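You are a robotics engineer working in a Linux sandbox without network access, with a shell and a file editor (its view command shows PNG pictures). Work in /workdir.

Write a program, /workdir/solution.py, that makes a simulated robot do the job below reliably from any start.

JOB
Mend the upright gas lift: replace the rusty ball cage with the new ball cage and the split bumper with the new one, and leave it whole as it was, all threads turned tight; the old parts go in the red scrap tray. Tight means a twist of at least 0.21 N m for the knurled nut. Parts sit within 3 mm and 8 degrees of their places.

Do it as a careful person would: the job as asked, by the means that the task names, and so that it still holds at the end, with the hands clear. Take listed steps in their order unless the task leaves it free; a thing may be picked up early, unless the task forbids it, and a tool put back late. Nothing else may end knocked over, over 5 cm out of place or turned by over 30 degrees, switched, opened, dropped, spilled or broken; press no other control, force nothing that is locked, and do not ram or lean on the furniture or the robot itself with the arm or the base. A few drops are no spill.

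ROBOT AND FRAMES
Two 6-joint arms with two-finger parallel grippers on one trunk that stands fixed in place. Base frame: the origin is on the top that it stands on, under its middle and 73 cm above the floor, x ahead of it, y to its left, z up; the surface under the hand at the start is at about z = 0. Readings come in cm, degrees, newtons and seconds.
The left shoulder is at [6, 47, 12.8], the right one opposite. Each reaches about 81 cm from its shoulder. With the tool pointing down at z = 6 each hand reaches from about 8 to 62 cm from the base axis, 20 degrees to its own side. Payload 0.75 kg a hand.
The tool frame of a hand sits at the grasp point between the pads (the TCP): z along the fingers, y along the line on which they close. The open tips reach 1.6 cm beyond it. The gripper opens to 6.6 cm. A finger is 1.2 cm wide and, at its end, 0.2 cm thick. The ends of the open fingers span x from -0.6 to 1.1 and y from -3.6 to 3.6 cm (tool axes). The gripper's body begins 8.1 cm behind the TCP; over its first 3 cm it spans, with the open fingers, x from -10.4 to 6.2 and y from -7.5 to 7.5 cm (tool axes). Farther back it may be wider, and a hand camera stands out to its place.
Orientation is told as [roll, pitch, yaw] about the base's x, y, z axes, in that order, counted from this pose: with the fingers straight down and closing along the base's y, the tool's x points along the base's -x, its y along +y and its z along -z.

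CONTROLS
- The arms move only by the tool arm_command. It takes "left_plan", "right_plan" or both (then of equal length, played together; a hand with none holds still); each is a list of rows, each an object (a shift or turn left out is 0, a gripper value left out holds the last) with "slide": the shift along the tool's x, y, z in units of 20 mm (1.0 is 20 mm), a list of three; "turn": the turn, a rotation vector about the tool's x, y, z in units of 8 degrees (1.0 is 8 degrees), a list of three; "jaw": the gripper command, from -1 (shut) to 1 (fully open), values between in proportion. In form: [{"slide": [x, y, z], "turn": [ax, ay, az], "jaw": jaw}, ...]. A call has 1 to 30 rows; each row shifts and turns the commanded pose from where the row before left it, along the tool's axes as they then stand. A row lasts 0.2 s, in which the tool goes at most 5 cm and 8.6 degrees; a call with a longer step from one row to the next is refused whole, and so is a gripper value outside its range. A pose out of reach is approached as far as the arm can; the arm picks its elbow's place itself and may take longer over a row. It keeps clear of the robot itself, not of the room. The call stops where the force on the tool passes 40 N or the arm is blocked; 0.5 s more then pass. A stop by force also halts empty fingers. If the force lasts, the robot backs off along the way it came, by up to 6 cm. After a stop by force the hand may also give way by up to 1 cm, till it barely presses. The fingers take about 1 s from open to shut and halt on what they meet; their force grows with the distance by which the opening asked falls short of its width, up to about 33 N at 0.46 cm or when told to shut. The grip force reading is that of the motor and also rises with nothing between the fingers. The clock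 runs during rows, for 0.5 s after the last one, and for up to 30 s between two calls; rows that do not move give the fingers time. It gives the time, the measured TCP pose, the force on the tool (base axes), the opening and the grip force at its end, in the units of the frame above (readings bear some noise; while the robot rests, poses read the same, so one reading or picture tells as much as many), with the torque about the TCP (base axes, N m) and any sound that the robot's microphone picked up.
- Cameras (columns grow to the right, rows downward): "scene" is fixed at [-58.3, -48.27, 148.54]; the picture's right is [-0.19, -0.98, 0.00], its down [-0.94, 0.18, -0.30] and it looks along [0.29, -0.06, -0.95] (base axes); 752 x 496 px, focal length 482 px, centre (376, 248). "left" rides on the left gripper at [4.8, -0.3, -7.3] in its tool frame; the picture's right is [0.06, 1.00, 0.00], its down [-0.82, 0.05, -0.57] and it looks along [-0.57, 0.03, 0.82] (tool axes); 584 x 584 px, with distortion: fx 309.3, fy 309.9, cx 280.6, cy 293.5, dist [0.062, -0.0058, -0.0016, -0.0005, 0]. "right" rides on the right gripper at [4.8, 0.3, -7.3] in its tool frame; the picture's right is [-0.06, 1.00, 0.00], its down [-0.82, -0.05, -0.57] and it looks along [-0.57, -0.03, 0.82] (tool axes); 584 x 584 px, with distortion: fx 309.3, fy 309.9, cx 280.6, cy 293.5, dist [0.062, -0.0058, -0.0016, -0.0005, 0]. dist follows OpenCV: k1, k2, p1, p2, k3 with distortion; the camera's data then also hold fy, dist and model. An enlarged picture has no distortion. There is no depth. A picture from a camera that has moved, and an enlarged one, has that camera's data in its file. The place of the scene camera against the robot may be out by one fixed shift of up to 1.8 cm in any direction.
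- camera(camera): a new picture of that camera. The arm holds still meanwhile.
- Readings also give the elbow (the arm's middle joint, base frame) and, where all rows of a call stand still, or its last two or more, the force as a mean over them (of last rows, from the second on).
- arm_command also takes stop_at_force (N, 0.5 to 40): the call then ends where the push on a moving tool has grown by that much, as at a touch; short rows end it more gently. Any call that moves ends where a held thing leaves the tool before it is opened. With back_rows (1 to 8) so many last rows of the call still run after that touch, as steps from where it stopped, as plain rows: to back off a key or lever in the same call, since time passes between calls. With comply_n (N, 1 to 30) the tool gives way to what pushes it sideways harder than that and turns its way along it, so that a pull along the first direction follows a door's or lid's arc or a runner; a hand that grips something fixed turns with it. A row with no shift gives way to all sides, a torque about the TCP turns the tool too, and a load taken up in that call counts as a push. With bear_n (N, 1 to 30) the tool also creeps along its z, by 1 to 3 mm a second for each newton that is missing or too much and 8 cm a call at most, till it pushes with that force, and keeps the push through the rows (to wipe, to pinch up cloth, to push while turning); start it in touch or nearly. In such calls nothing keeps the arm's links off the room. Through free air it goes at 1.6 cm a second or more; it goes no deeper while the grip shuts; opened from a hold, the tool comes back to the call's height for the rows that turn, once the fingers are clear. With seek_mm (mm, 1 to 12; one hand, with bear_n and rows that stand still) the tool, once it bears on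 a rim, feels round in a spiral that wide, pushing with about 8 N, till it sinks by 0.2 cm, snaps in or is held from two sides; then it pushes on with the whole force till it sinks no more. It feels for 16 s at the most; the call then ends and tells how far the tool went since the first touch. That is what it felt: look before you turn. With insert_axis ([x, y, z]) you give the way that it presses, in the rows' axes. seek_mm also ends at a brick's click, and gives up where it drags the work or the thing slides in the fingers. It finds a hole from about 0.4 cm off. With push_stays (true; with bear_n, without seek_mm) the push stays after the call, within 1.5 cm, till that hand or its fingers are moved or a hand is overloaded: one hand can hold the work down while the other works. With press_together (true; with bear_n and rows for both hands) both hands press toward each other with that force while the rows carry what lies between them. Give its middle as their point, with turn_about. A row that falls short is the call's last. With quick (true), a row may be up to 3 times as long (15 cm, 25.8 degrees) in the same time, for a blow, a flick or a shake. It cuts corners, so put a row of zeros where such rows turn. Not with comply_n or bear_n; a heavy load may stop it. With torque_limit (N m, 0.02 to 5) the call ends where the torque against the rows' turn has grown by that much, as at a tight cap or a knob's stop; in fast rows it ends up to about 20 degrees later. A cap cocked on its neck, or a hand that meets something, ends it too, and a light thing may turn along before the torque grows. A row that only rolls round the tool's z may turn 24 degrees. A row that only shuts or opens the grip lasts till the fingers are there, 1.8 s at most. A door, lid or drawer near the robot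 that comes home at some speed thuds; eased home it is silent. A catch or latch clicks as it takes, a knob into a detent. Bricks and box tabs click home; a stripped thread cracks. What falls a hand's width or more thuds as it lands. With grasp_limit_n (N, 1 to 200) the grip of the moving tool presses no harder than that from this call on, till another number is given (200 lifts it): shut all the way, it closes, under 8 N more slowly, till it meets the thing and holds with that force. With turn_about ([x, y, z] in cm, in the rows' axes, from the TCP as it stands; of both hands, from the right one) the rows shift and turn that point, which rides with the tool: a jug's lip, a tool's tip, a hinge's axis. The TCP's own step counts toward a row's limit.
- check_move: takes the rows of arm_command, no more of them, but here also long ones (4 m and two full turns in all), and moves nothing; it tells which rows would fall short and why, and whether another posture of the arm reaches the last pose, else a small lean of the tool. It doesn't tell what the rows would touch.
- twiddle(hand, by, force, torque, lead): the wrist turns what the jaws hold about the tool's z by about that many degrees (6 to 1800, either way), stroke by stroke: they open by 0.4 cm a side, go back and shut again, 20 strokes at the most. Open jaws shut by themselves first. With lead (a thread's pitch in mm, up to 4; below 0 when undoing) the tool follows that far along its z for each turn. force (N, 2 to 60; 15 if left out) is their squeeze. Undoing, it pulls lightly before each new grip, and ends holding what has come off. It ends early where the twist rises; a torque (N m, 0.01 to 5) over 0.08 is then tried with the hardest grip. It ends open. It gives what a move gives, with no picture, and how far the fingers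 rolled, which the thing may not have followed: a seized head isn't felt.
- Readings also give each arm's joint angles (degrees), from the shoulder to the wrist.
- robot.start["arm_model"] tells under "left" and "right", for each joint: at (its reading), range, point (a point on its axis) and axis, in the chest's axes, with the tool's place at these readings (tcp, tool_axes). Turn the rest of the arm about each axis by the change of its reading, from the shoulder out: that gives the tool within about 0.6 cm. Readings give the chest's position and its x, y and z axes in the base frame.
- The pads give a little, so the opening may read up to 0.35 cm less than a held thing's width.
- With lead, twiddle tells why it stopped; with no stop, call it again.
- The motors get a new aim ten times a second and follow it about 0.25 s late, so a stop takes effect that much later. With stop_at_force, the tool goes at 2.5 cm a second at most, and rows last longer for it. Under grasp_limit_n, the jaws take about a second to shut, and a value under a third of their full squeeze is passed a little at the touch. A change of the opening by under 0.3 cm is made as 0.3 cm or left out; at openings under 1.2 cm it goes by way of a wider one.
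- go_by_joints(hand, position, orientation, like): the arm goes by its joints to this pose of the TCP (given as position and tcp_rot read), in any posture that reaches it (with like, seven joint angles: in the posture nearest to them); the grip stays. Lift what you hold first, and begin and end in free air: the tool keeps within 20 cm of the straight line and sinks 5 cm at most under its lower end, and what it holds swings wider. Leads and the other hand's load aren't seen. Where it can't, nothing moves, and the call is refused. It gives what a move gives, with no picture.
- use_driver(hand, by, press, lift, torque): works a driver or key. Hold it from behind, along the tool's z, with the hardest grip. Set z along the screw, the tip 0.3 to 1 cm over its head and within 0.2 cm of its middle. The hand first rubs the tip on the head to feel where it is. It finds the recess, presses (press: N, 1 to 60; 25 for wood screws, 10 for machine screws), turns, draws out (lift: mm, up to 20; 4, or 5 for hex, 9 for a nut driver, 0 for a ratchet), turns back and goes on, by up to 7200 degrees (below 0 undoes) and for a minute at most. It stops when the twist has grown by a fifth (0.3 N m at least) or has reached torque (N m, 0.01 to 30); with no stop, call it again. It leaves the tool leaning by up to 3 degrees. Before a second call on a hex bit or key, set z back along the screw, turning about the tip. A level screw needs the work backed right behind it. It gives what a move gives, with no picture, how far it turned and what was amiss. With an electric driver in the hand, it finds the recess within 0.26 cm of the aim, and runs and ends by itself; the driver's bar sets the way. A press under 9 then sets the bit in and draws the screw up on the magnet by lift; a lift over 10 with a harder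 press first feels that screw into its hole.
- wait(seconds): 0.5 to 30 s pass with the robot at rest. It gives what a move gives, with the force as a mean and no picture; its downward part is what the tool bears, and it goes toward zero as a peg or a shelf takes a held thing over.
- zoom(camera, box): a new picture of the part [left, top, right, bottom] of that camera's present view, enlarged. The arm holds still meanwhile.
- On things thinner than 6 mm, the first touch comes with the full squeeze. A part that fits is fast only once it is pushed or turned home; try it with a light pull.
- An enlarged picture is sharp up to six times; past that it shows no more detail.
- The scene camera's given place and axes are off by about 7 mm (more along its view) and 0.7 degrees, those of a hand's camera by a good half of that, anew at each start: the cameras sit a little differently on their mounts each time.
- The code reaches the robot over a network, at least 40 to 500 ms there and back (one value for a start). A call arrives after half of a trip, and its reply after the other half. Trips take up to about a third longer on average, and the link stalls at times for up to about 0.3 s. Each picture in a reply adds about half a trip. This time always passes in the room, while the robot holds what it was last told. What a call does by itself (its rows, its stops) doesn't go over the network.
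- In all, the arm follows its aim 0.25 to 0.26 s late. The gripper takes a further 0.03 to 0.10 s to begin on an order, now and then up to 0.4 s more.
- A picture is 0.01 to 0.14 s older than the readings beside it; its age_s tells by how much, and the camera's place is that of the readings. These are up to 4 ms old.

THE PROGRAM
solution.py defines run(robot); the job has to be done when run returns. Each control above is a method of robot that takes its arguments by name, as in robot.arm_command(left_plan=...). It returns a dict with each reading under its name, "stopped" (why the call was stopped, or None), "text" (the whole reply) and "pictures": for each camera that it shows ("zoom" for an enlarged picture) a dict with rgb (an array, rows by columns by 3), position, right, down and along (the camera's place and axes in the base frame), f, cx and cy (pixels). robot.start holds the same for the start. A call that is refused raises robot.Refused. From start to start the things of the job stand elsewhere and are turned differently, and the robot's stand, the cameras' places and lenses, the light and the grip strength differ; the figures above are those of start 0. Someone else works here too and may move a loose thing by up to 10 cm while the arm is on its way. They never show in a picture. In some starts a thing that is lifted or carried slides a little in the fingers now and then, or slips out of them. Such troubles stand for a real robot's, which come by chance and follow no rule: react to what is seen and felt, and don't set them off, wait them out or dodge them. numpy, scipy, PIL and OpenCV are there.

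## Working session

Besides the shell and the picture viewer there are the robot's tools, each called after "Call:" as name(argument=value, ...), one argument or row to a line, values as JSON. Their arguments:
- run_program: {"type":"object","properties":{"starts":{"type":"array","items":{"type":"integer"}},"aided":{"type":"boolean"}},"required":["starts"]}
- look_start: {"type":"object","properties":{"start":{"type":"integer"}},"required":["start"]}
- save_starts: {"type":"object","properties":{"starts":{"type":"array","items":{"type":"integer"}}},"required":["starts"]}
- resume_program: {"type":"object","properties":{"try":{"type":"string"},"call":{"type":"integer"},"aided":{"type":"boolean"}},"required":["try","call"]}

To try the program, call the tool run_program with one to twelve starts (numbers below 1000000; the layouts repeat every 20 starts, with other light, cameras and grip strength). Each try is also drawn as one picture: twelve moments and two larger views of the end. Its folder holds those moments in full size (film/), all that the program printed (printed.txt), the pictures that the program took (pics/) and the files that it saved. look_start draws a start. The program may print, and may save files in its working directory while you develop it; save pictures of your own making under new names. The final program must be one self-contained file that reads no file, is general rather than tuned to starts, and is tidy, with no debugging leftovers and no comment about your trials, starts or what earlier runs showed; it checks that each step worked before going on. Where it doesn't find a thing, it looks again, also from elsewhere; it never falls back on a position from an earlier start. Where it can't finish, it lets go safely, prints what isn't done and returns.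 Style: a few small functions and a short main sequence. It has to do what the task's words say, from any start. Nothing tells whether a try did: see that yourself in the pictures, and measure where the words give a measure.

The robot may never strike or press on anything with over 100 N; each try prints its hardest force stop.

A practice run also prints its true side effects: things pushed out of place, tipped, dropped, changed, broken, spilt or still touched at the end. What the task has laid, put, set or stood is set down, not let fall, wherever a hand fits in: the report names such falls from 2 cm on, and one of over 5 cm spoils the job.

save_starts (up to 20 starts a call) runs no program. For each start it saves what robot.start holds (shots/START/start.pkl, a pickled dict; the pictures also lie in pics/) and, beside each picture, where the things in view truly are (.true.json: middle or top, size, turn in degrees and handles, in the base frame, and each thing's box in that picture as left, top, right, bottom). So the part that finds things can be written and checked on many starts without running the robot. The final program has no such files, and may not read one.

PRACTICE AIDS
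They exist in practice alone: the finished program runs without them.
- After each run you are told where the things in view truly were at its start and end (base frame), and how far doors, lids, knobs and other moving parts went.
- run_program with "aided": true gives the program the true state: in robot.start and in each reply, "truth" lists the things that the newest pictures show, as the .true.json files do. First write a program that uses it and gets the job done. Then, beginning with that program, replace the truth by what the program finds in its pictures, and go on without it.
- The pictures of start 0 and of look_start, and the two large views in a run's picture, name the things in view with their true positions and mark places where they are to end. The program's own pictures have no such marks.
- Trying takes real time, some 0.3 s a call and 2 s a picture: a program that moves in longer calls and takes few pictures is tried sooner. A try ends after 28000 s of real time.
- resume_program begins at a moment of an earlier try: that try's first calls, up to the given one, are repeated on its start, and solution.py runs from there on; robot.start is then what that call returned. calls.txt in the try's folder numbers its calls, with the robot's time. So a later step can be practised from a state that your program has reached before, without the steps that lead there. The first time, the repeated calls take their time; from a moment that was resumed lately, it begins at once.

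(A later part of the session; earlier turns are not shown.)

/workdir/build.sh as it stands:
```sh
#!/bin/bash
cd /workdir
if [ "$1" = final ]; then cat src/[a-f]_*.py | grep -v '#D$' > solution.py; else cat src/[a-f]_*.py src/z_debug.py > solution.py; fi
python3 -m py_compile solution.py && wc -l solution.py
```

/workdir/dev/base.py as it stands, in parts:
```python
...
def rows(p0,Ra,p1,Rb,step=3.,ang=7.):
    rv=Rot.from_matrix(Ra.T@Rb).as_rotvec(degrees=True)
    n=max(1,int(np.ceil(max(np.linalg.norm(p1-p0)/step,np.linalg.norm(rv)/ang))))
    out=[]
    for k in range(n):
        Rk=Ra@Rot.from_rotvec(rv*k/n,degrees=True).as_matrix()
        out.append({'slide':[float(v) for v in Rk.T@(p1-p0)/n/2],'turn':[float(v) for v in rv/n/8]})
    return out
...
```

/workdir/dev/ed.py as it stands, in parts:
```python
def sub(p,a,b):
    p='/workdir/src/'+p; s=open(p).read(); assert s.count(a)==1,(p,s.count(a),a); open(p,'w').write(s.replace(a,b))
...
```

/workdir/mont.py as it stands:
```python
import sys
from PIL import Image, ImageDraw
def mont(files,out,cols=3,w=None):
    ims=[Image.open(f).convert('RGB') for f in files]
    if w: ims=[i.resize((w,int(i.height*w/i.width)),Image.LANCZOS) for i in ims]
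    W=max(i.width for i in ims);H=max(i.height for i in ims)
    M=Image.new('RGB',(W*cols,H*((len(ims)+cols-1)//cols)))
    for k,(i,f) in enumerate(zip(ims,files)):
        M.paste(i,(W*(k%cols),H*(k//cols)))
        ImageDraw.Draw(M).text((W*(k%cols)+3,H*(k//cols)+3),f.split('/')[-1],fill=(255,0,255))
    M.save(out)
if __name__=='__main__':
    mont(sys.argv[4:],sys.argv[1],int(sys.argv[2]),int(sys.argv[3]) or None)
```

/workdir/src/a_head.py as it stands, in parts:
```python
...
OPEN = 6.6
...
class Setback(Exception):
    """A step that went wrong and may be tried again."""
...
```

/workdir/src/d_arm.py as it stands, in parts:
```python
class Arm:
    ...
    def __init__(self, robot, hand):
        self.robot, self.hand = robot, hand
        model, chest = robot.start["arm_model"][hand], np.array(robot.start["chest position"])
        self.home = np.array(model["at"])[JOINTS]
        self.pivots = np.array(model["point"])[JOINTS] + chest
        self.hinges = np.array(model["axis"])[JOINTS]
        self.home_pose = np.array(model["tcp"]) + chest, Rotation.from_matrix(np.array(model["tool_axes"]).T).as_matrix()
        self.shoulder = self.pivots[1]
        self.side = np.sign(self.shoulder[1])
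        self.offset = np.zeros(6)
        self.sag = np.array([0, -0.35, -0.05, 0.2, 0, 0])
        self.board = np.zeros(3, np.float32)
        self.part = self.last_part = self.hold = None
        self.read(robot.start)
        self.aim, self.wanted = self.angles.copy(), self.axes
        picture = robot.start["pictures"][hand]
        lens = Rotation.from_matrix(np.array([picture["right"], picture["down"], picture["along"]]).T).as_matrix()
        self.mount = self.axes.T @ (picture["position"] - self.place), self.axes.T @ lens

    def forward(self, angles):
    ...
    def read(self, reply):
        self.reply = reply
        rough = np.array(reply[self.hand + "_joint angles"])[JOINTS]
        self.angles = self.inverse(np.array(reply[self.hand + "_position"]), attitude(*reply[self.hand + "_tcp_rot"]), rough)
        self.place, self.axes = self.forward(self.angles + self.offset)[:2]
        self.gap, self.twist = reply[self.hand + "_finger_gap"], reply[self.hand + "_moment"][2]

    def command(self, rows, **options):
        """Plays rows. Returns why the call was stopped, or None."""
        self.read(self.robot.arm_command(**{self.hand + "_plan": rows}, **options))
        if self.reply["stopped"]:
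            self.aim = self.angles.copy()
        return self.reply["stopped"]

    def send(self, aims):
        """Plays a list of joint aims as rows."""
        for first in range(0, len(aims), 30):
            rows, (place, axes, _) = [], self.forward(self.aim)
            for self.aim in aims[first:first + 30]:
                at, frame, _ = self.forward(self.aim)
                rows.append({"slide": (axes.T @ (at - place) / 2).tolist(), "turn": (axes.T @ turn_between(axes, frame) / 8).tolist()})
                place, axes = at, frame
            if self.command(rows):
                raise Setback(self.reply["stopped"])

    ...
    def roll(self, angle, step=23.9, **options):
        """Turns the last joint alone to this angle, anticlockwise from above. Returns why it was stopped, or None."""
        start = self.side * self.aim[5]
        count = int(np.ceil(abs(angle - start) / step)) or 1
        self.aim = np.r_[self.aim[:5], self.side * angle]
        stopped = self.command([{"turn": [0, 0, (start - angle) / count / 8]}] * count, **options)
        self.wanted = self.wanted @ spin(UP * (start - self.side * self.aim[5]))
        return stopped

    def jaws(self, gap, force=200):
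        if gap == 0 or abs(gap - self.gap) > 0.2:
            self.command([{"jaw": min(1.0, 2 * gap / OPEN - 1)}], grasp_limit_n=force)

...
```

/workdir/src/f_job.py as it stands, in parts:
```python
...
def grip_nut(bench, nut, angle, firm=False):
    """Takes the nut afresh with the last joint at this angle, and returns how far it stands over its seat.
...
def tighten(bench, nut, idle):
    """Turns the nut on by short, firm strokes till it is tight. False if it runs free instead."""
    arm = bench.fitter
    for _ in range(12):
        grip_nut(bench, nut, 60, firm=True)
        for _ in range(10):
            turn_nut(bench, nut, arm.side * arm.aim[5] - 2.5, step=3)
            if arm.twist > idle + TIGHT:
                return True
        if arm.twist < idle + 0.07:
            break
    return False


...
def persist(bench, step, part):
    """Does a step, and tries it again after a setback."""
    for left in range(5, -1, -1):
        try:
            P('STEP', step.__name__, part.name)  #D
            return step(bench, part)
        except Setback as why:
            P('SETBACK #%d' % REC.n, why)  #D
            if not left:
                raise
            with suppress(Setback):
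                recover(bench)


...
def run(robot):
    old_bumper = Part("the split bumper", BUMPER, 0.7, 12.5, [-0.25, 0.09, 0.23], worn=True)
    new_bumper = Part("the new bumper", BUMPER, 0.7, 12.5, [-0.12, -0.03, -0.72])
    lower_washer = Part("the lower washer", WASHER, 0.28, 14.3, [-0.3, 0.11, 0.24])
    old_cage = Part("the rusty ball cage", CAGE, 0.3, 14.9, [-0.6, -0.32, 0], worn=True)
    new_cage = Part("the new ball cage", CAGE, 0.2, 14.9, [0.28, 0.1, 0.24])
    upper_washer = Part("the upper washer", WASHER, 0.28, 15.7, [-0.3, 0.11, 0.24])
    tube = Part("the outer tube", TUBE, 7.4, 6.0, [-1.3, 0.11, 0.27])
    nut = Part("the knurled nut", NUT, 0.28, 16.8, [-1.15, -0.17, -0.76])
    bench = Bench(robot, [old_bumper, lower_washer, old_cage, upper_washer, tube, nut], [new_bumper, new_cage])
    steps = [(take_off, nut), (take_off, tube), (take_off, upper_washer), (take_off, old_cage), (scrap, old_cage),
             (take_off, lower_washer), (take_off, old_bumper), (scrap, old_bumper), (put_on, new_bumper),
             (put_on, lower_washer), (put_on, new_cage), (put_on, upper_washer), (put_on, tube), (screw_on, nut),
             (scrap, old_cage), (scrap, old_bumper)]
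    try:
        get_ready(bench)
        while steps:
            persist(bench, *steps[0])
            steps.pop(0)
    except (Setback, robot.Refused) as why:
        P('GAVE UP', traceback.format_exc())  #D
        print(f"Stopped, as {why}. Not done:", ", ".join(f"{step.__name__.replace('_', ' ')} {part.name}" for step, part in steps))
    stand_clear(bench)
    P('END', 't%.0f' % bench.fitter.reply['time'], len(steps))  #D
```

View /workdir/runs/022_start23/film.png

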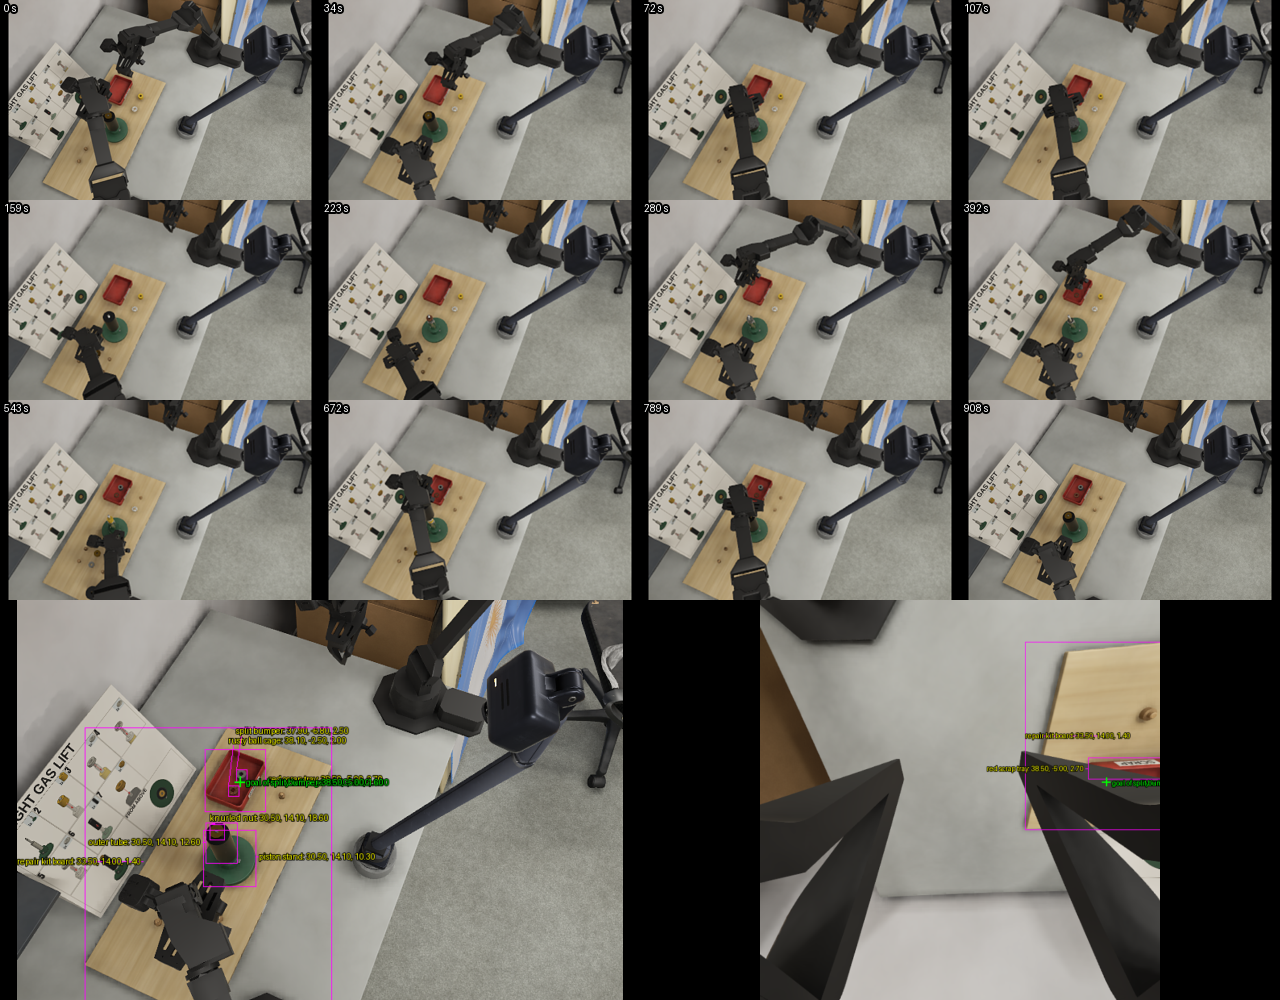

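```bash
cd /workdir && cp -r src src_ctx5_begin && cat > /tmp/e1.py <<'EOF'
exec(open('/workdir/dev/ed.py').read())
sub('src/f_job.py', '''    for _ in range(12):
        grip_nut(bench, nut, 60, firm=True)
''', '''    for angle in (60, 40) * 6:
        grip_nut(bench, nut, angle, firm=True)
''')
sub('src/d_arm.py', '''    def command(self, rows, **options):
        """Plays rows. Returns why the call was stopped, or None."""
        self.read(self.robot.arm_command(**{self.hand + "_plan": rows}, **options))
        if self.reply["stopped"]:
            self.aim = self.angles.copy()
        return self.reply["stopped"]
''', '''    def command(self, rows, aim, **options):
        """Plays rows that lead to these joint aims. Returns why the call was stopped, or None."""
        try:
            self.read(self.robot.arm_command(**{self.hand + "_plan": rows}, **options))
        except self.robot.Refused as why:
            raise Setback(f"a move was refused ({why})") from why
        self.aim = self.angles if self.reply["stopped"] else aim
        return self.reply["stopped"]
''')
sub('src/d_arm.py', '''            for self.aim in aims[first:first + 30]:
                at, frame, _ = self.forward(self.aim)
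''', '''            for aim in aims[first:first + 30]:
                at, frame, _ = self.forward(aim)
''')
sub('src/d_arm.py', "            if self.command(rows):\n", "            if self.command(rows, aim):\n")
sub('src/d_arm.py', '''        self.aim = np.r_[self.aim[:5], self.side * angle]
        stopped = self.command([{"turn": [0, 0, (start - angle) / count / 8]}] * count, **options)
''', '''        rows = [{"turn": [0, 0, (start - angle) / count / 8]}] * count
        stopped = self.command(rows, np.r_[self.aim[:5], self.side * angle], **options)
''')
sub('src/d_arm.py', '''self.command([{"jaw": min(1.0, 2 * gap / OPEN - 1)}], grasp_limit_n=force)''', '''self.command([{"jaw": min(1.0, 2 * gap / OPEN - 1)}], self.aim, grasp_limit_n=force)''')
sub('src/d_arm.py', "self.aim, self.wanted = self.angles.copy(), self.axes", "self.aim, self.wanted = self.angles, self.axes")
sub('src/f_job.py', "except (Setback, robot.Refused) as why:", "except Setback as why:")
EOF
cat dev/ed.py; python3 /tmp/e1.py; grep -n "self.aim\|\.angles" src/*.py | cut -c1-170; python3 -m pyflakes --version; python3 -m flake8 --version; python3 -m pylint --version
```

```text
def sub(p,a,b):
    p='/workdir/src/'+p; s=open(p).read(); assert s.count(a)==1,(p,s.count(a),a); open(p,'w').write(s.replace(a,b))
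def redef(p,name,new):
    """replace def `name` (top level or method) by new text"""
    import re
    p='/workdir/src/'+p; L=open(p).read().split('\n')
    i=[k for k,l in enumerate(L) if re.match(r'\s*def %s\('%name,l)]; assert len(i)==1,(name,i); i=i[0]
    ind=len(L[i])-len(L[i].lstrip()); j=i+1
    while j<len(L) and (not L[j].strip() or len(L[j])-len(L[j].lstrip())>ind): j+=1
    while not L[j-1].strip(): j-=1
    if not new.strip():
        while j<len(L)-1 and not L[j].strip(): j+=1
        L[i:j]=[]
    else: L[i:j]=new.strip('\n').split('\n')
    open(p,'w').write('\n'.join(L))
src/d_arm.py:20:        self.aim, self.wanted = self.angles.copy(), self.axes
src/d_arm.py:62:        self.angles = self.inverse(np.array(reply[self.hand + "_position"]), attitude(*reply[self.hand + "_tcp_rot"]), rough)
src/d_arm.py:63:        self.place, self.axes = self.forward(self.angles + self.offset)[:2]
src/d_arm.py:70:            self.aim = self.angles.copy()
src/d_arm.py:76:            rows, (place, axes, _) = [], self.forward(self.aim)
src/d_arm.py:77:            for self.aim in aims[first:first + 30]:
src/d_arm.py:78:                at, frame, _ = self.forward(self.aim)
src/d_arm.py:92:        path, angles = [], self.angles + self.offset
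src/d_arm.py:96:        start, anchor, way, aims = self.angles, self.angles, np.zeros(6), []
src/d_arm.py:103:            self.sag = self.sag + 0.4 * ((way != 0) & (abs(self.angles - start) > 0.3)) * np.clip(path[-1] - self.angles, -0.6, 0.6)
src/d_arm.py:113:            jacobian = self.forward(self.angles + self.offset)[2]
src/d_arm.py:116:            goal, relaxed = self.angles + nudge * abs(way), there
src/d_arm.py:117:            self.send([np.r_[(goal + self.sag + way * self.FRICTION)[:3], self.aim[3:]]] * 2)
src/d_arm.py:118:            self.sag = self.sag + 0.4 * abs(way) * np.clip(goal - self.angles, -0.4, 0.4)
src/d_arm.py:125:        start = self.side * self.aim[5]
src/d_arm.py:127:        self.aim = np.r_[self.aim[:5], self.side * angle]
src/d_arm.py:129:        self.wanted = self.wanted @ spin(UP * (start - self.side * self.aim[5]))
src/e_bench.py:100:        if abs(arm.last_joint(place, axes) - arm.side * arm.angles[5]) > 80:
src/e_bench.py:137:                sights.append((arm.angles, arm.axes.T @ (place + 12 * frame[:, 2] - arm.place), arm.axes.T @ frame[:, 2]))Traceback (most recent call last):
  File "/tmp/e1.py", line 2, in <module>
    sub('src/f_job.py', '''    for _ in range(12):
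    ~~~^^^^^^^^^^^^^^^^^^^^^^^^^^^^^^^^^^^^^^^^^^^
            grip_nut(bench, nut, 60, firm=True)
            ^^^^^^^^^^^^^^^^^^^^^^^^^^^^^^^^^^^
    ''', '''    for angle in (60, 40) * 6:
    ^^^^^^^^^^^^^^^^^^^^^^^^^^^^^^^^^^^^^^
            grip_nut(bench, nut, angle, firm=True)
            ^^^^^^^^^^^^^^^^^^^^^^^^^^^^^^^^^^^^^^
    ''')
    ^^^^
  File "<string>", line 2, in sub
FileNotFoundError: [Errno 2] No such file or directory: '/workdir/src/src/f_job.py'
python3.13: No module named pyflakes
python3.13: No module named flake8
python3.13: No module named pylint
```

```bash
cd /workdir && sed -i "s#'src/#'#g; s#\"except Setback as why:\")#\"except Exception as why:\")#" /tmp/e1.py && python3 /tmp/e1.py && ./build.sh final && cat > dev/lint.py <<'EOF'
import ast,sys,collections
src=open('/workdir/solution.py').read(); t=ast.parse(src)
loads=collections.Counter(); 
for n in ast.walk(t):
    if isinstance(n,ast.Name) and isinstance(n.ctx,ast.Load): loads[n.id]+=1
    if isinstance(n,ast.Attribute) and isinstance(n.ctx,ast.Load): loads[n.attr]+=1
for n in ast.walk(t):
    if isinstance(n,(ast.FunctionDef,ast.ClassDef)) and not loads[n.name] and not n.name.startswith('__') and n.name!='run': print('unused def',n.name)
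    if isinstance(n,ast.Attribute) and isinstance(n.ctx,ast.Store) and not loads[n.attr]: print('unused attr',n.attr)
    if isinstance(n,ast.FunctionDef):
        st={m.id for m in ast.walk(n) if isinstance(m,ast.Name) and isinstance(m.ctx,ast.Store)}|{a.arg for a in n.args.args}
        ld={m.id for m in ast.walk(n) if isinstance(m,ast.Name) and isinstance(m.ctx,ast.Load)}
        for v in st-ld-{'_','self'}: print('unused local',n.name,v)
        if n.end_lineno-n.lineno>22: print('long',n.name,n.end_lineno-n.lineno+1)
for n in t.body:
    if isinstance(n,ast.Assign):
        for m in ast.walk(n):
            if isinstance(m,ast.Name) and isinstance(m.ctx,ast.Store) and not loads[m.id]: print('unused const',m.id)
import builtins
defined={n.name for n in ast.walk(t) if isinstance(n,(ast.FunctionDef,ast.ClassDef))}|{m.id for m in ast.walk(t) if isinstance(m,ast.Name) and isinstance(m.ctx,ast.Store)}|{a.arg for a in ast.walk(t) if isinstance(a,ast.arg)}|{(a.asname or a.name) for a in ast.walk(t) if isinstance(a,ast.alias)}|{h.name for h in ast.walk(t) if isinstance(h,ast.ExceptHandler)}|set(dir(builtins))
print('undefined',{m.id for m in ast.walk(t) if isinstance(m,ast.Name)}-defined)
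print('defs',sum(isinstance(n,ast.FunctionDef) for n in ast.walk(t)),'max width',max(map(len,src.split('\n'))))
EOF
python3 dev/lint.py; grep -nE "#D|print|pickle|dbg|truth|open\(" solution.py; awk 'length>130{print FILENAME": "FNR": "length}' solution.py; tail -25 solution.py
```

```text
1178 solution.py
long outline 28
long fit 25
undefined set()
defs 118 max width 141
1177:        print(f"Stopped, as {why}. Not done:", ", ".join(f"{step.__name__.replace('_', ' ')} {part.name}" for step, part in steps))
solution.py: 27: 133
solution.py: 416: 135
solution.py: 440: 132
solution.py: 505: 141
solution.py: 677: 134
solution.py: 723: 131
solution.py: 1177: 131
    bench.search()


def run(robot):
    old_bumper = Part("the split bumper", BUMPER, 0.7, 12.5, [-0.25, 0.09, 0.23], worn=True)
    new_bumper = Part("the new bumper", BUMPER, 0.7, 12.5, [-0.12, -0.03, -0.72])
    lower_washer = Part("the lower washer", WASHER, 0.28, 14.3, [-0.3, 0.11, 0.24])
    old_cage = Part("the rusty ball cage", CAGE, 0.3, 14.9, [-0.6, -0.32, 0], worn=True)
    new_cage = Part("the new ball cage", CAGE, 0.2, 14.9, [0.28, 0.1, 0.24])
    upper_washer = Part("the upper washer", WASHER, 0.28, 15.7, [-0.3, 0.11, 0.24])
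    tube = Part("the outer tube", TUBE, 7.4, 6.0, [-1.3, 0.11, 0.27])
    nut = Part("the knurled nut", NUT, 0.28, 16.8, [-1.15, -0.17, -0.76])
    bench = Bench(robot, [old_bumper, lower_washer, old_cage, upper_washer, tube, nut], [new_bumper, new_cage])
    steps = [(take_off, nut), (take_off, tube), (take_off, upper_washer), (take_off, old_cage), (scrap, old_cage),
             (take_off, lower_washer), (take_off, old_bumper), (scrap, old_bumper), (put_on, new_bumper),
             (put_on, lower_washer), (put_on, new_cage), (put_on, upper_washer), (put_on, tube), (screw_on, nut),
             (scrap, old_cage), (scrap, old_bumper)]
    try:
        get_ready(bench)
        while steps:
            persist(bench, *steps[0])
            steps.pop(0)
    except Exception as why:
        print(f"Stopped, as {why}. Not done:", ", ".join(f"{step.__name__.replace('_', ' ')} {part.name}" for step, part in steps))
    stand_clear(bench)
```

Call:
run_program(
  starts=[100,101,102,103,104,105,106,107,108,109,110,111],
  aided=false,
)

```text
start 100: the program ran to its end; ended at 971 s after 701 calls; force stops 0; side effects: none; picture: runs/023_start100/film.png
truly, at the start (base frame, cm): new bumper middle [26.5, -11.0, 2.9], turned -90.0 degrees; new ball cage middle [26.5, -4.0, 2.4], turned -90.0 degrees; outer tube middle [30.5, 9.0, 12.6], turned -90.0 degrees; knurled nut middle [30.5, 9.0, 18.6], turned -90.0 degrees; red scrap tray top [38.5, -10.0, 1.6], turned -90.0 degrees; piston stand middle [30.5, 9.0, 10.3], turned -90.0 degrees; red scrap tray middle [38.5, -10.0, 2.7], turned -90.0 degrees; repair kit board middle [33.5, 9.0, 1.4], turned -90.0 degrees; gas lift leaflet middle [61.3, 7.7, 13.3], turned -88.0 degrees
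truly, at the end (base frame, cm): outer tube middle [30.5, 9.0, 12.6], turned -92.0 degrees; knurled nut middle [30.4, 9.0, 18.6], turned -31.0 degrees; rusty ball cage middle [38.1, -7.8, 2.0], turned 68.0 degrees; split bumper middle [38.0, -11.9, 2.5], turned 112.0 degrees; red scrap tray top [38.5, -10.0, 1.6], turned -90.0 degrees; piston stand middle [30.4, 9.0, 10.3], turned -91.0 degrees; red scrap tray middle [38.5, -10.0, 2.7], turned -90.0 degrees; repair kit board middle [33.5, 9.0, 1.4], turned -90.0 degrees

start 101: the program ran to its end; ended at 862 s after 618 calls; force stops 0; side effects: none; picture: runs/023_start101/film.png
truly, at the start (base frame, cm): new bumper middle [26.5, -6.0, 2.9], turned -90.0 degrees; new ball cage middle [26.5, 1.0, 2.4], turned -90.0 degrees; outer tube middle [30.5, 14.0, 12.6], turned -90.0 degrees; knurled nut middle [30.5, 14.0, 18.6], turned -90.0 degrees; red scrap tray top [38.5, -5.0, 1.6], turned -90.0 degrees; piston stand middle [30.5, 14.0, 10.3], turned -90.0 degrees; red scrap tray middle [38.5, -5.0, 2.7], turned -90.0 degrees; repair kit board middle [33.5, 14.0, 1.4], turned -90.0 degrees; gas lift leaflet middle [62.0, 13.5, 13.3], turned -89.0 degrees
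truly, at the end (base frame, cm): outer tube middle [30.4, 14.1, 12.6], turned -91.0 degrees; knurled nut middle [30.4, 14.1, 18.6], turned -32.0 degrees; rusty ball cage middle [37.8, -3.0, 2.0], turned -90.0 degrees; split bumper middle [38.0, -7.0, 2.5], turned -93.0 degrees; red scrap tray top [38.5, -5.0, 1.6], turned -90.0 degrees; piston stand middle [30.4, 14.1, 10.3], turned -90.0 degrees; repair kit board middle [33.5, 14.0, 1.4], turned -90.0 degrees; red scrap tray middle [38.5, -5.0, 2.7], turned -90.0 degrees

start 102: the program ran to its end; ended at 1004 s after 623 calls; force stops 0; side effects: none; picture: runs/023_start102/film.png
truly, at the start (base frame, cm): new bumper middle [26.5, -6.0, 2.9], turned -90.0 degrees; new ball cage middle [26.5, 1.0, 2.4], turned -90.0 degrees; outer tube middle [30.5, 14.0, 12.6], turned -90.0 degrees; knurled nut middle [30.5, 14.0, 18.6], turned -90.0 degrees; red scrap tray top [35.8, -4.1, 1.6], turned -99.0 degrees; piston stand middle [30.5, 14.0, 10.3], turned -90.0 degrees; red scrap tray middle [35.8, -4.1, 2.7], turned -99.0 degrees; repair kit board middle [33.5, 14.0, 1.4], turned -90.0 degrees; gas lift leaflet middle [60.7, 15.9, 13.3], turned -90.0 degrees
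truly, at the end (base frame, cm): outer tube middle [30.5, 14.0, 12.6], turned -91.0 degrees; knurled nut middle [30.5, 14.0, 18.6], turned -79.0 degrees; rusty ball cage middle [35.7, -1.9, 2.0], turned -99.0 degrees; split bumper middle [35.2, -5.8, 2.5], turned -99.0 degrees; red scrap tray top [35.7, -4.2, 1.6], turned -99.0 degrees; piston stand middle [30.5, 14.0, 10.3], turned -90.0 degrees; repair kit board middle [33.5, 14.0, 1.4], turned -90.0 degrees; red scrap tray middle [35.7, -4.2, 2.7], turned -99.0 degrees

start 103: the program ran to its end; ended at 1198 s after 660 calls; force stops 0; side effects: none; picture: runs/023_start103/film.png
truly, at the start (base frame, cm): new bumper middle [26.5, -6.0, 2.9], turned -90.0 degrees; new ball cage middle [26.5, 1.0, 2.4], turned -90.0 degrees; outer tube middle [30.5, 14.0, 12.6], turned -90.0 degrees; knurled nut middle [30.5, 14.0, 18.6], turned -90.0 degrees; red scrap tray top [38.5, -5.0, 1.6], turned -90.0 degrees; piston stand middle [30.5, 14.0, 10.3], turned -90.0 degrees; red scrap tray middle [38.5, -5.0, 2.7], turned -90.0 degrees; repair kit board middle [33.5, 14.0, 1.4], turned -90.0 degrees; gas lift leaflet middle [60.2, 15.8, 13.3], turned -92.0 degrees
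truly, at the end (base frame, cm): outer tube middle [30.6, 14.1, 12.6], turned -97.0 degrees; knurled nut middle [30.5, 14.1, 18.6], turned -38.0 degrees; rusty ball cage middle [38.0, -2.7, 2.0], turned -91.0 degrees; split bumper middle [38.1, -6.6, 2.5], turned -23.0 degrees; red scrap tray top [38.5, -5.0, 1.6], turned -90.0 degrees; piston stand middle [30.5, 14.1, 10.3], turned -90.0 degrees; repair kit board middle [33.5, 14.0, 1.4], turned -90.0 degrees; red scrap tray middle [38.5, -5.0, 2.7], turned -90.0 degrees

start 104: the program ran to its end; ended at 865 s after 628 calls; force stops 0; side effects: none; picture: runs/023_start104/film.png
truly, at the start (base frame, cm): new bumper middle [26.5, -6.0, 2.9], turned -90.0 degrees; new ball cage middle [26.5, 1.0, 2.4], turned -90.0 degrees; outer tube middle [30.5, 14.0, 12.6], turned -90.0 degrees; knurled nut middle [30.5, 14.0, 18.6], turned -90.0 degrees; red scrap tray top [38.5, -5.0, 1.6], turned -90.0 degrees; red scrap tray middle [38.5, -5.0, 2.7], turned -90.0 degrees; piston stand middle [30.5, 14.0, 10.3], turned -90.0 degrees; repair kit board middle [33.5, 14.0, 1.4], turned -90.0 degrees; gas lift leaflet middle [60.8, 12.8, 13.3], turned -89.0 degrees
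truly, at the end (base frame, cm): outer tube middle [30.5, 14.0, 12.6], turned -90.0 degrees; knurled nut middle [30.5, 14.1, 18.6], turned -44.0 degrees; rusty ball cage middle [37.9, -2.8, 2.0], turned -93.0 degrees; split bumper middle [37.7, -6.7, 2.5], turned -68.0 degrees; red scrap tray top [38.5, -5.0, 1.6], turned -90.0 degrees; piston stand middle [30.5, 14.1, 10.3], turned -90.0 degrees; repair kit board middle [33.5, 14.0, 1.4], turned -90.0 degrees; red scrap tray middle [38.5, -5.0, 2.7], turned -90.0 degrees

start 105: the program ran to its end; ended at 932 s after 629 calls; force stops 0; side effects: none; picture: runs/023_start105/film.png
truly, at the start (base frame, cm): new bumper middle [26.5, -6.0, 2.9], turned -90.0 degrees; new ball cage middle [26.5, 1.0, 2.4], turned -90.0 degrees; outer tube middle [30.5, 14.0, 12.6], turned -90.0 degrees; knurled nut middle [30.5, 14.0, 18.6], turned -90.0 degrees; red scrap tray top [38.5, -5.0, 1.6], turned -90.0 degrees; piston stand middle [30.5, 14.0, 10.3], turned -90.0 degrees; repair kit board middle [33.5, 14.0, 1.4], turned -90.0 degrees; red scrap tray middle [38.5, -5.0, 2.7], turned -90.0 degrees; gas lift leaflet middle [60.9, 14.9, 13.3], turned -91.0 degrees
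truly, at the end (base frame, cm): outer tube middle [30.6, 14.0, 12.6], turned -91.0 degrees; knurled nut middle [30.5, 14.0, 18.6], turned -46.0 degrees; rusty ball cage middle [37.8, -2.4, 2.0], turned -87.0 degrees; split bumper middle [37.9, -6.8, 2.5], turned -85.0 degrees; red scrap tray top [38.4, -4.7, 1.6], turned -90.0 degrees; piston stand middle [30.5, 14.0, 10.3], turned -90.0 degrees; repair kit board middle [33.5, 14.0, 1.4], turned -90.0 degrees; red scrap tray middle [38.4, -4.7, 2.7], turned -90.0 degrees

start 106: the program ran to its end; ended at 842 s after 611 calls; force stops 0; side effects: none; picture: runs/023_start106/film.png
truly, at the start (base frame, cm): new bumper middle [26.5, -6.0, 2.9], turned -90.0 degrees; new ball cage middle [26.5, 1.0, 2.4], turned -90.0 degrees; outer tube middle [30.5, 14.0, 12.6], turned -90.0 degrees; knurled nut middle [30.5, 14.0, 18.6], turned -90.0 degrees; red scrap tray top [38.5, -5.0, 1.6], turned -90.0 degrees; piston stand middle [30.5, 14.0, 10.3], turned -90.0 degrees; red scrap tray middle [38.5, -5.0, 2.7], turned -90.0 degrees; repair kit board middle [33.5, 14.0, 1.4], turned -90.0 degrees; gas lift leaflet middle [61.0, 9.1, 13.3], turned -88.0 degrees
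truly, at the end (base frame, cm): outer tube middle [30.5, 14.0, 12.6], turned -91.0 degrees; knurled nut middle [30.5, 14.0, 18.6], turned -58.0 degrees; rusty ball cage middle [38.0, -2.3, 2.0], turned -89.0 degrees; split bumper middle [37.9, -6.8, 2.5], turned -91.0 degrees; red scrap tray top [38.5, -4.5, 1.6], turned -90.0 degrees; piston stand middle [30.5, 14.0, 10.3], turned -90.0 degrees; repair kit board middle [33.5, 14.0, 1.4], turned -90.0 degrees; red scrap tray middle [38.5, -4.5, 2.7], turned -90.0 degrees

start 107: the program ran to its end; ended at 871 s after 611 calls; force stops 0; side effects: none; picture: runs/023_start107/film.png
truly, at the start (base frame, cm): new bumper middle [26.5, -6.0, 2.9], turned -90.0 degrees; new ball cage middle [26.5, 1.0, 2.4], turned -90.0 degrees; outer tube middle [30.5, 14.0, 12.6], turned -90.0 degrees; knurled nut middle [30.5, 14.0, 18.6], turned -90.0 degrees; red scrap tray top [38.5, -5.0, 1.6], turned -90.0 degrees; piston stand middle [30.5, 14.0, 10.3], turned -90.0 degrees; red scrap tray middle [38.5, -5.0, 2.7], turned -90.0 degrees; repair kit board middle [33.5, 14.0, 1.4], turned -90.0 degrees; gas lift leaflet middle [61.9, 14.9, 13.3], turned -90.0 degrees
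truly, at the end (base frame, cm): outer tube middle [30.5, 14.1, 12.6], turned -90.0 degrees; knurled nut middle [30.5, 14.1, 18.6], turned -33.0 degrees; rusty ball cage middle [38.0, -2.8, 2.0], turned -90.0 degrees; split bumper middle [37.8, -6.8, 2.5], turned -88.0 degrees; red scrap tray top [38.5, -4.9, 1.6], turned -90.0 degrees; piston stand middle [30.5, 14.1, 10.3], turned -90.0 degrees; repair kit board middle [33.5, 14.0, 1.4], turned -90.0 degrees; red scrap tray middle [38.5, -4.9, 2.7], turned -90.0 degrees

start 108: the program ran to its end; ended at 190 s after 133 calls; force stops 0; side effects: none; picture: runs/023_start108/film.png
truly, at the start (base frame, cm): new bumper middle [26.5, -6.0, 2.9], turned -90.0 degrees; new ball cage middle [26.5, 1.0, 2.4], turned -90.0 degrees; outer tube middle [30.5, 14.0, 12.6], turned -90.0 degrees; knurled nut middle [30.5, 14.0, 18.6], turned -90.0 degrees; red scrap tray top [38.5, -5.0, 1.6], turned -90.0 degrees; piston stand middle [30.5, 14.0, 10.3], turned -90.0 degrees; red scrap tray middle [38.5, -5.0, 2.7], turned -90.0 degrees; repair kit board middle [33.5, 14.0, 1.4], turned -90.0 degrees; gas lift leaflet middle [60.4, 13.0, 13.3], turned -88.0 degrees
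truly, at the end (base frame, cm): new bumper middle [26.5, -6.0, 2.9], turned -90.0 degrees; new ball cage middle [26.5, 1.0, 2.4], turned -90.0 degrees; outer tube middle [30.3, 13.9, 12.6], turned -87.0 degrees; knurled nut middle [30.3, 13.9, 19.4], turned 56.0 degrees; red scrap tray top [38.5, -5.0, 1.6], turned -90.0 degrees; piston stand middle [30.3, 13.9, 10.3], turned -87.0 degrees; repair kit board middle [33.5, 14.0, 1.4], turned -90.0 degrees; red scrap tray middle [38.5, -5.0, 2.7], turned -90.0 degrees
Stopped, as the stand is not where it was. Not done: take off the knurled nut, take off the outer tube, take off the upper washer, take off the rusty ball cage, scrap the rusty ball cage, take off the lower washer, take off the split bumper, scrap the split bumper, put on the new bumper, put on the lower washer, put on the new ball cage, put on the upper washer, put on the outer tube, screw on the knurled nut, scrap the rusty ball cage, scrap the split bumper

start 109: the program ran to its end; ended at 976 s after 666 calls; force stops 0; side effects: none; picture: runs/023_start109/film.png
truly, at the start (base frame, cm): new bumper middle [26.5, -6.0, 2.9], turned -90.0 degrees; new ball cage middle [26.5, 1.0, 2.4], turned -90.0 degrees; outer tube middle [30.5, 14.0, 12.6], turned -90.0 degrees; knurled nut middle [30.5, 14.0, 18.6], turned -90.0 degrees; red scrap tray top [38.5, -5.0, 1.6], turned -90.0 degrees; piston stand middle [30.5, 14.0, 10.3], turned -90.0 degrees; repair kit board middle [33.5, 14.0, 1.4], turned -90.0 degrees; red scrap tray middle [38.5, -5.0, 2.7], turned -90.0 degrees; gas lift leaflet middle [60.7, 12.7, 13.3], turned -90.0 degrees
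truly, at the end (base frame, cm): outer tube middle [30.4, 14.1, 12.6], turned -92.0 degrees; knurled nut middle [30.4, 14.0, 18.6], turned -44.0 degrees; rusty ball cage middle [37.5, -2.7, 2.0], turned -91.0 degrees; split bumper middle [37.7, -6.7, 2.5], turned -101.0 degrees; red scrap tray top [38.5, -5.0, 1.6], turned -90.0 degrees; piston stand middle [30.4, 14.0, 10.3], turned -91.0 degrees; repair kit board middle [33.5, 14.0, 1.4], turned -90.0 degrees; red scrap tray middle [38.5, -5.0, 2.7], turned -90.0 degrees

start 110: the program ran to its end; ended at 966 s after 685 calls; force stops 0; side effects: none; picture: runs/023_start110/film.png
truly, at the start (base frame, cm): new bumper middle [26.5, -11.0, 2.9], turned -90.0 degrees; new ball cage middle [26.5, -4.0, 2.4], turned -90.0 degrees; outer tube middle [30.5, 9.0, 12.6], turned -90.0 degrees; knurled nut middle [30.5, 9.0, 18.6], turned -90.0 degrees; red scrap tray top [38.5, -10.0, 1.6], turned -90.0 degrees; piston stand middle [30.5, 9.0, 10.3], turned -90.0 degrees; red scrap tray middle [38.5, -10.0, 2.7], turned -90.0 degrees; repair kit board middle [33.5, 9.0, 1.4], turned -90.0 degrees; gas lift leaflet middle [60.7, 0.5, 13.3], turned -89.0 degrees
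truly, at the end (base frame, cm): outer tube middle [30.5, 9.1, 12.6], turned -92.0 degrees; knurled nut middle [30.4, 9.1, 18.6], turned -36.0 degrees; rusty ball cage middle [37.9, -7.7, 2.0], turned 101.0 degrees; split bumper middle [37.7, -12.0, 2.5], turned 158.0 degrees; red scrap tray top [38.5, -9.8, 1.6], turned -90.0 degrees; piston stand middle [30.4, 9.1, 10.3], turned -91.0 degrees; red scrap tray middle [38.5, -9.8, 2.7], turned -90.0 degrees; repair kit board middle [33.5, 9.0, 1.4], turned -90.0 degrees

start 111: the program ran to its end; ended at 1177 s after 645 calls; force stops 0; side effects: none; picture: runs/023_start111/film.png
truly, at the start (base frame, cm): new bumper middle [26.5, -11.0, 2.9], turned -90.0 degrees; new ball cage middle [26.5, -4.0, 2.4], turned -90.0 degrees; outer tube middle [30.5, 9.0, 12.6], turned -90.0 degrees; knurled nut middle [30.5, 9.0, 18.6], turned -90.0 degrees; red scrap tray top [38.5, -10.0, 1.6], turned -90.0 degrees; piston stand middle [30.5, 9.0, 10.3], turned -90.0 degrees; red scrap tray middle [38.5, -10.0, 2.7], turned -90.0 degrees; repair kit board middle [33.5, 9.0, 1.4], turned -90.0 degrees; gas lift leaflet middle [61.0, 2.6, 13.3], turned -90.0 degrees
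truly, at the end (base frame, cm): outer tube middle [30.5, 9.1, 12.6], turned -91.0 degrees; knurled nut middle [30.4, 9.1, 18.6], turned -31.0 degrees; rusty ball cage middle [37.7, -7.9, 2.0], turned -89.0 degrees; split bumper middle [37.9, -11.8, 2.5], turned -91.0 degrees; red scrap tray top [38.5, -10.0, 1.6], turned -90.0 degrees; piston stand middle [30.4, 9.1, 10.3], turned -90.0 degrees; red scrap tray middle [38.5, -10.0, 2.7], turned -90.0 degrees; repair kit board middle [33.5, 9.0, 1.4], turned -90.0 degrees
```

```bash
cd /workdir && cp solution.py final_023.py && ls runs/023_start108/pics | tr '\n' ' '; echo; tail -60 runs/023_start108/calls.txt | tr '\n' ';'; for d in runs/023_*; do echo "$d: $(cat $d/printed.txt | wc -c)"; done
```

```text
000_left.json 000_left.png 000_right.json 000_right.png 000_scene.json 000_scene.png 001_left.json 001_left.png 005_left.json 005_left.png 006_left.json 006_left.png 008_left.json 008_left.png 011_left.json 011_left.png 013_left.json 013_left.png 016_left.json 016_left.png 021_right.json 021_right.png 022_right.json 022_right.png 024_right.json 024_right.png 026_right.json 026_right.png 029_right.json 029_right.png 032_right.json 032_right.png 040_left.json 040_left.png 041_left.json 041_left.png 053_left.json 053_left.png 062_left.json 062_left.png 070_left.json 070_left.png 079_left.json 079_left.png 087_left.json 087_left.png 095_left.json 095_left.png 105_left.json 105_left.png 118_left.json 118_left.png 133_left.json 133_left.png 139_left.json 139_left.png 144_left.json 144_left.png 150_left.json 150_left.png 155_left.json 155_left.png 
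74 112.2 s arm_command;75 113.2 s arm_command;76 113.3 s camera;77 116.8 s arm_command;78 117.8 s arm_command;79 119.0 s arm_command;80 123.0 s arm_command;81 123.8 s arm_command;82 126.5 s arm_command;83 127.3 s arm_command;84 129.1 s arm_command;85 129.2 s camera;86 132.7 s arm_command;87 133.9 s arm_command;88 134.9 s arm_command;89 135.9 s arm_command;90 137.1 s arm_command;91 141.1 s arm_command;92 141.9 s arm_command;93 144.5 s arm_command;94 145.3 s arm_command;95 146.7 s arm_command;96 146.8 s camera;97 150.4 s arm_command;98 151.6 s arm_command;99 152.6 s arm_command;100 153.6 s arm_command;101 155.1 s arm_command;102 157.5 s arm_command;103 158.8 s arm_command;104 160.7 s arm_command;105 162.0 s arm_command;106 163.4 s arm_command;107 164.6 s arm_command;108 165.6 s arm_command;109 165.6 s camera;110 167.1 s arm_command;111 168.1 s arm_command;112 169.0 s arm_command;113 170.0 s arm_command;114 170.1 s camera;115 171.4 s arm_command;116 172.4 s arm_command;117 173.4 s arm_command;118 174.4 s arm_command;119 174.5 s camera;120 175.7 s arm_command;121 176.7 s arm_command;122 177.7 s arm_command;123 178.7 s arm_command;124 178.8 s camera;125 180.1 s arm_command;126 181.1 s arm_command;127 182.1 s arm_command;128 183.1 s arm_command;129 183.2 s camera;130 184.4 s arm_command;131 185.4 s arm_command;132 187.2 s arm_command;133 190.3 s arm_command;runs/023_start100: 0
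runs/023_start101: 0
runs/023_start102: 0
runs/023_start103: 0
runs/023_start104: 0
runs/023_start105: 0
runs/023_start106: 0
runs/023_start107: 0
runs/023_start108: 464
runs/023_start109: 0
runs/023_start110: 0
runs/023_start111: 0
```

View /workdir/runs/023_start108/film.png

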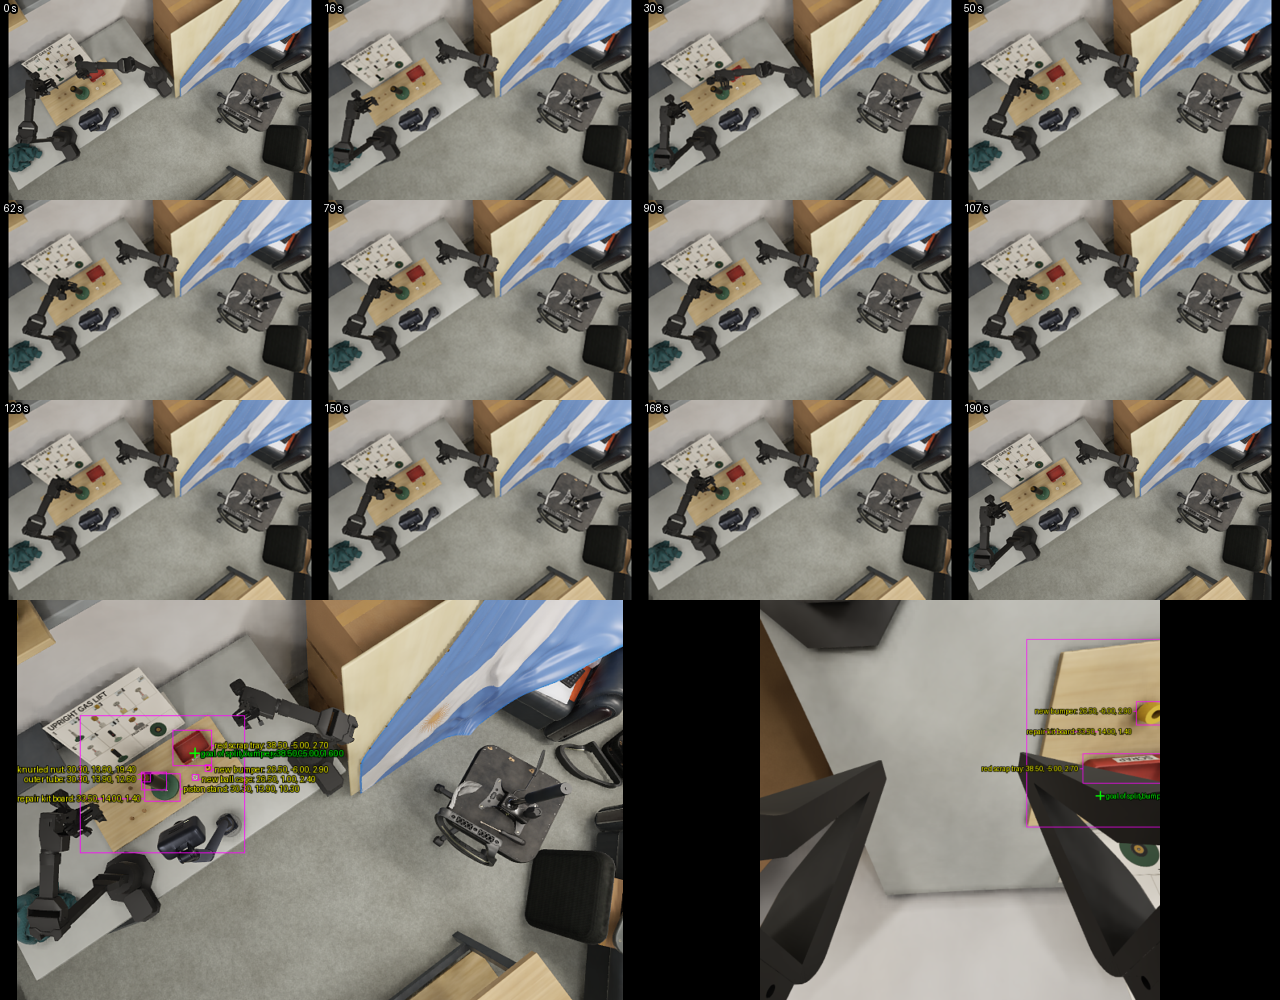

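```bash
cd /workdir && python3 mont.py /tmp/m.png 3 500 runs/023_start108/pics/{040,095,105,118,133,155}_left.png && ./build.sh
```

```text
1256 solution.py
```

View /tmp/m.png

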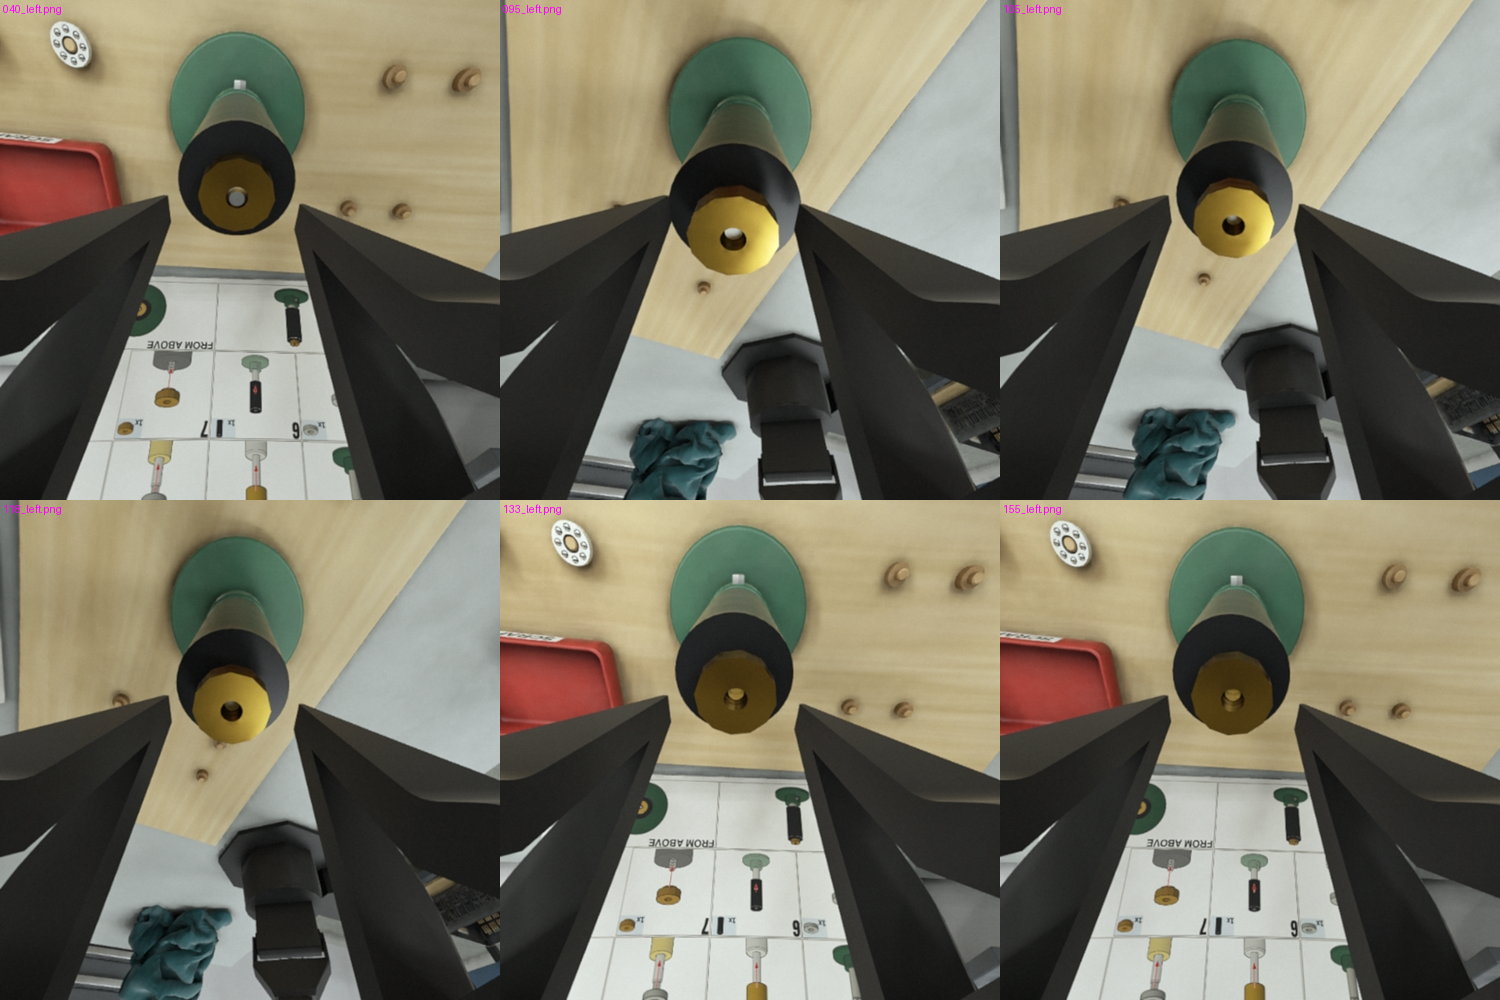

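Call:
run_program(
  starts=[108],
  aided=true,
)

```text
start 108: the program ran to its end; ended at 883 s after 623 calls; force stops 0; side effects: none; picture: runs/024_start108/film.png
truly, at the start (base frame, cm): new bumper middle [26.5, -6.0, 2.9], turned -90.0 degrees; new ball cage middle [26.5, 1.0, 2.4], turned -90.0 degrees; outer tube middle [30.5, 14.0, 12.6], turned -90.0 degrees; knurled nut middle [30.5, 14.0, 18.6], turned -90.0 degrees; red scrap tray top [38.5, -5.0, 1.6], turned -90.0 degrees; piston stand middle [30.5, 14.0, 10.3], turned -90.0 degrees; red scrap tray middle [38.5, -5.0, 2.7], turned -90.0 degrees; repair kit board middle [33.5, 14.0, 1.4], turned -90.0 degrees; gas lift leaflet middle [60.4, 13.0, 13.3], turned -88.0 degrees
truly, at the end (base frame, cm): outer tube middle [30.5, 14.0, 12.6], turned -93.0 degrees; knurled nut middle [30.5, 14.1, 18.6], turned -78.0 degrees; rusty ball cage middle [38.2, -2.9, 2.0], turned 90.0 degrees; split bumper middle [38.1, -7.0, 2.5], turned 110.0 degrees; red scrap tray top [38.5, -5.0, 1.6], turned -90.0 degrees; piston stand middle [30.5, 14.1, 10.3], turned -90.0 degrees; repair kit board middle [33.5, 14.0, 1.4], turned -90.0 degrees; red scrap tray middle [38.5, -5.0, 2.7], turned -90.0 degrees
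```

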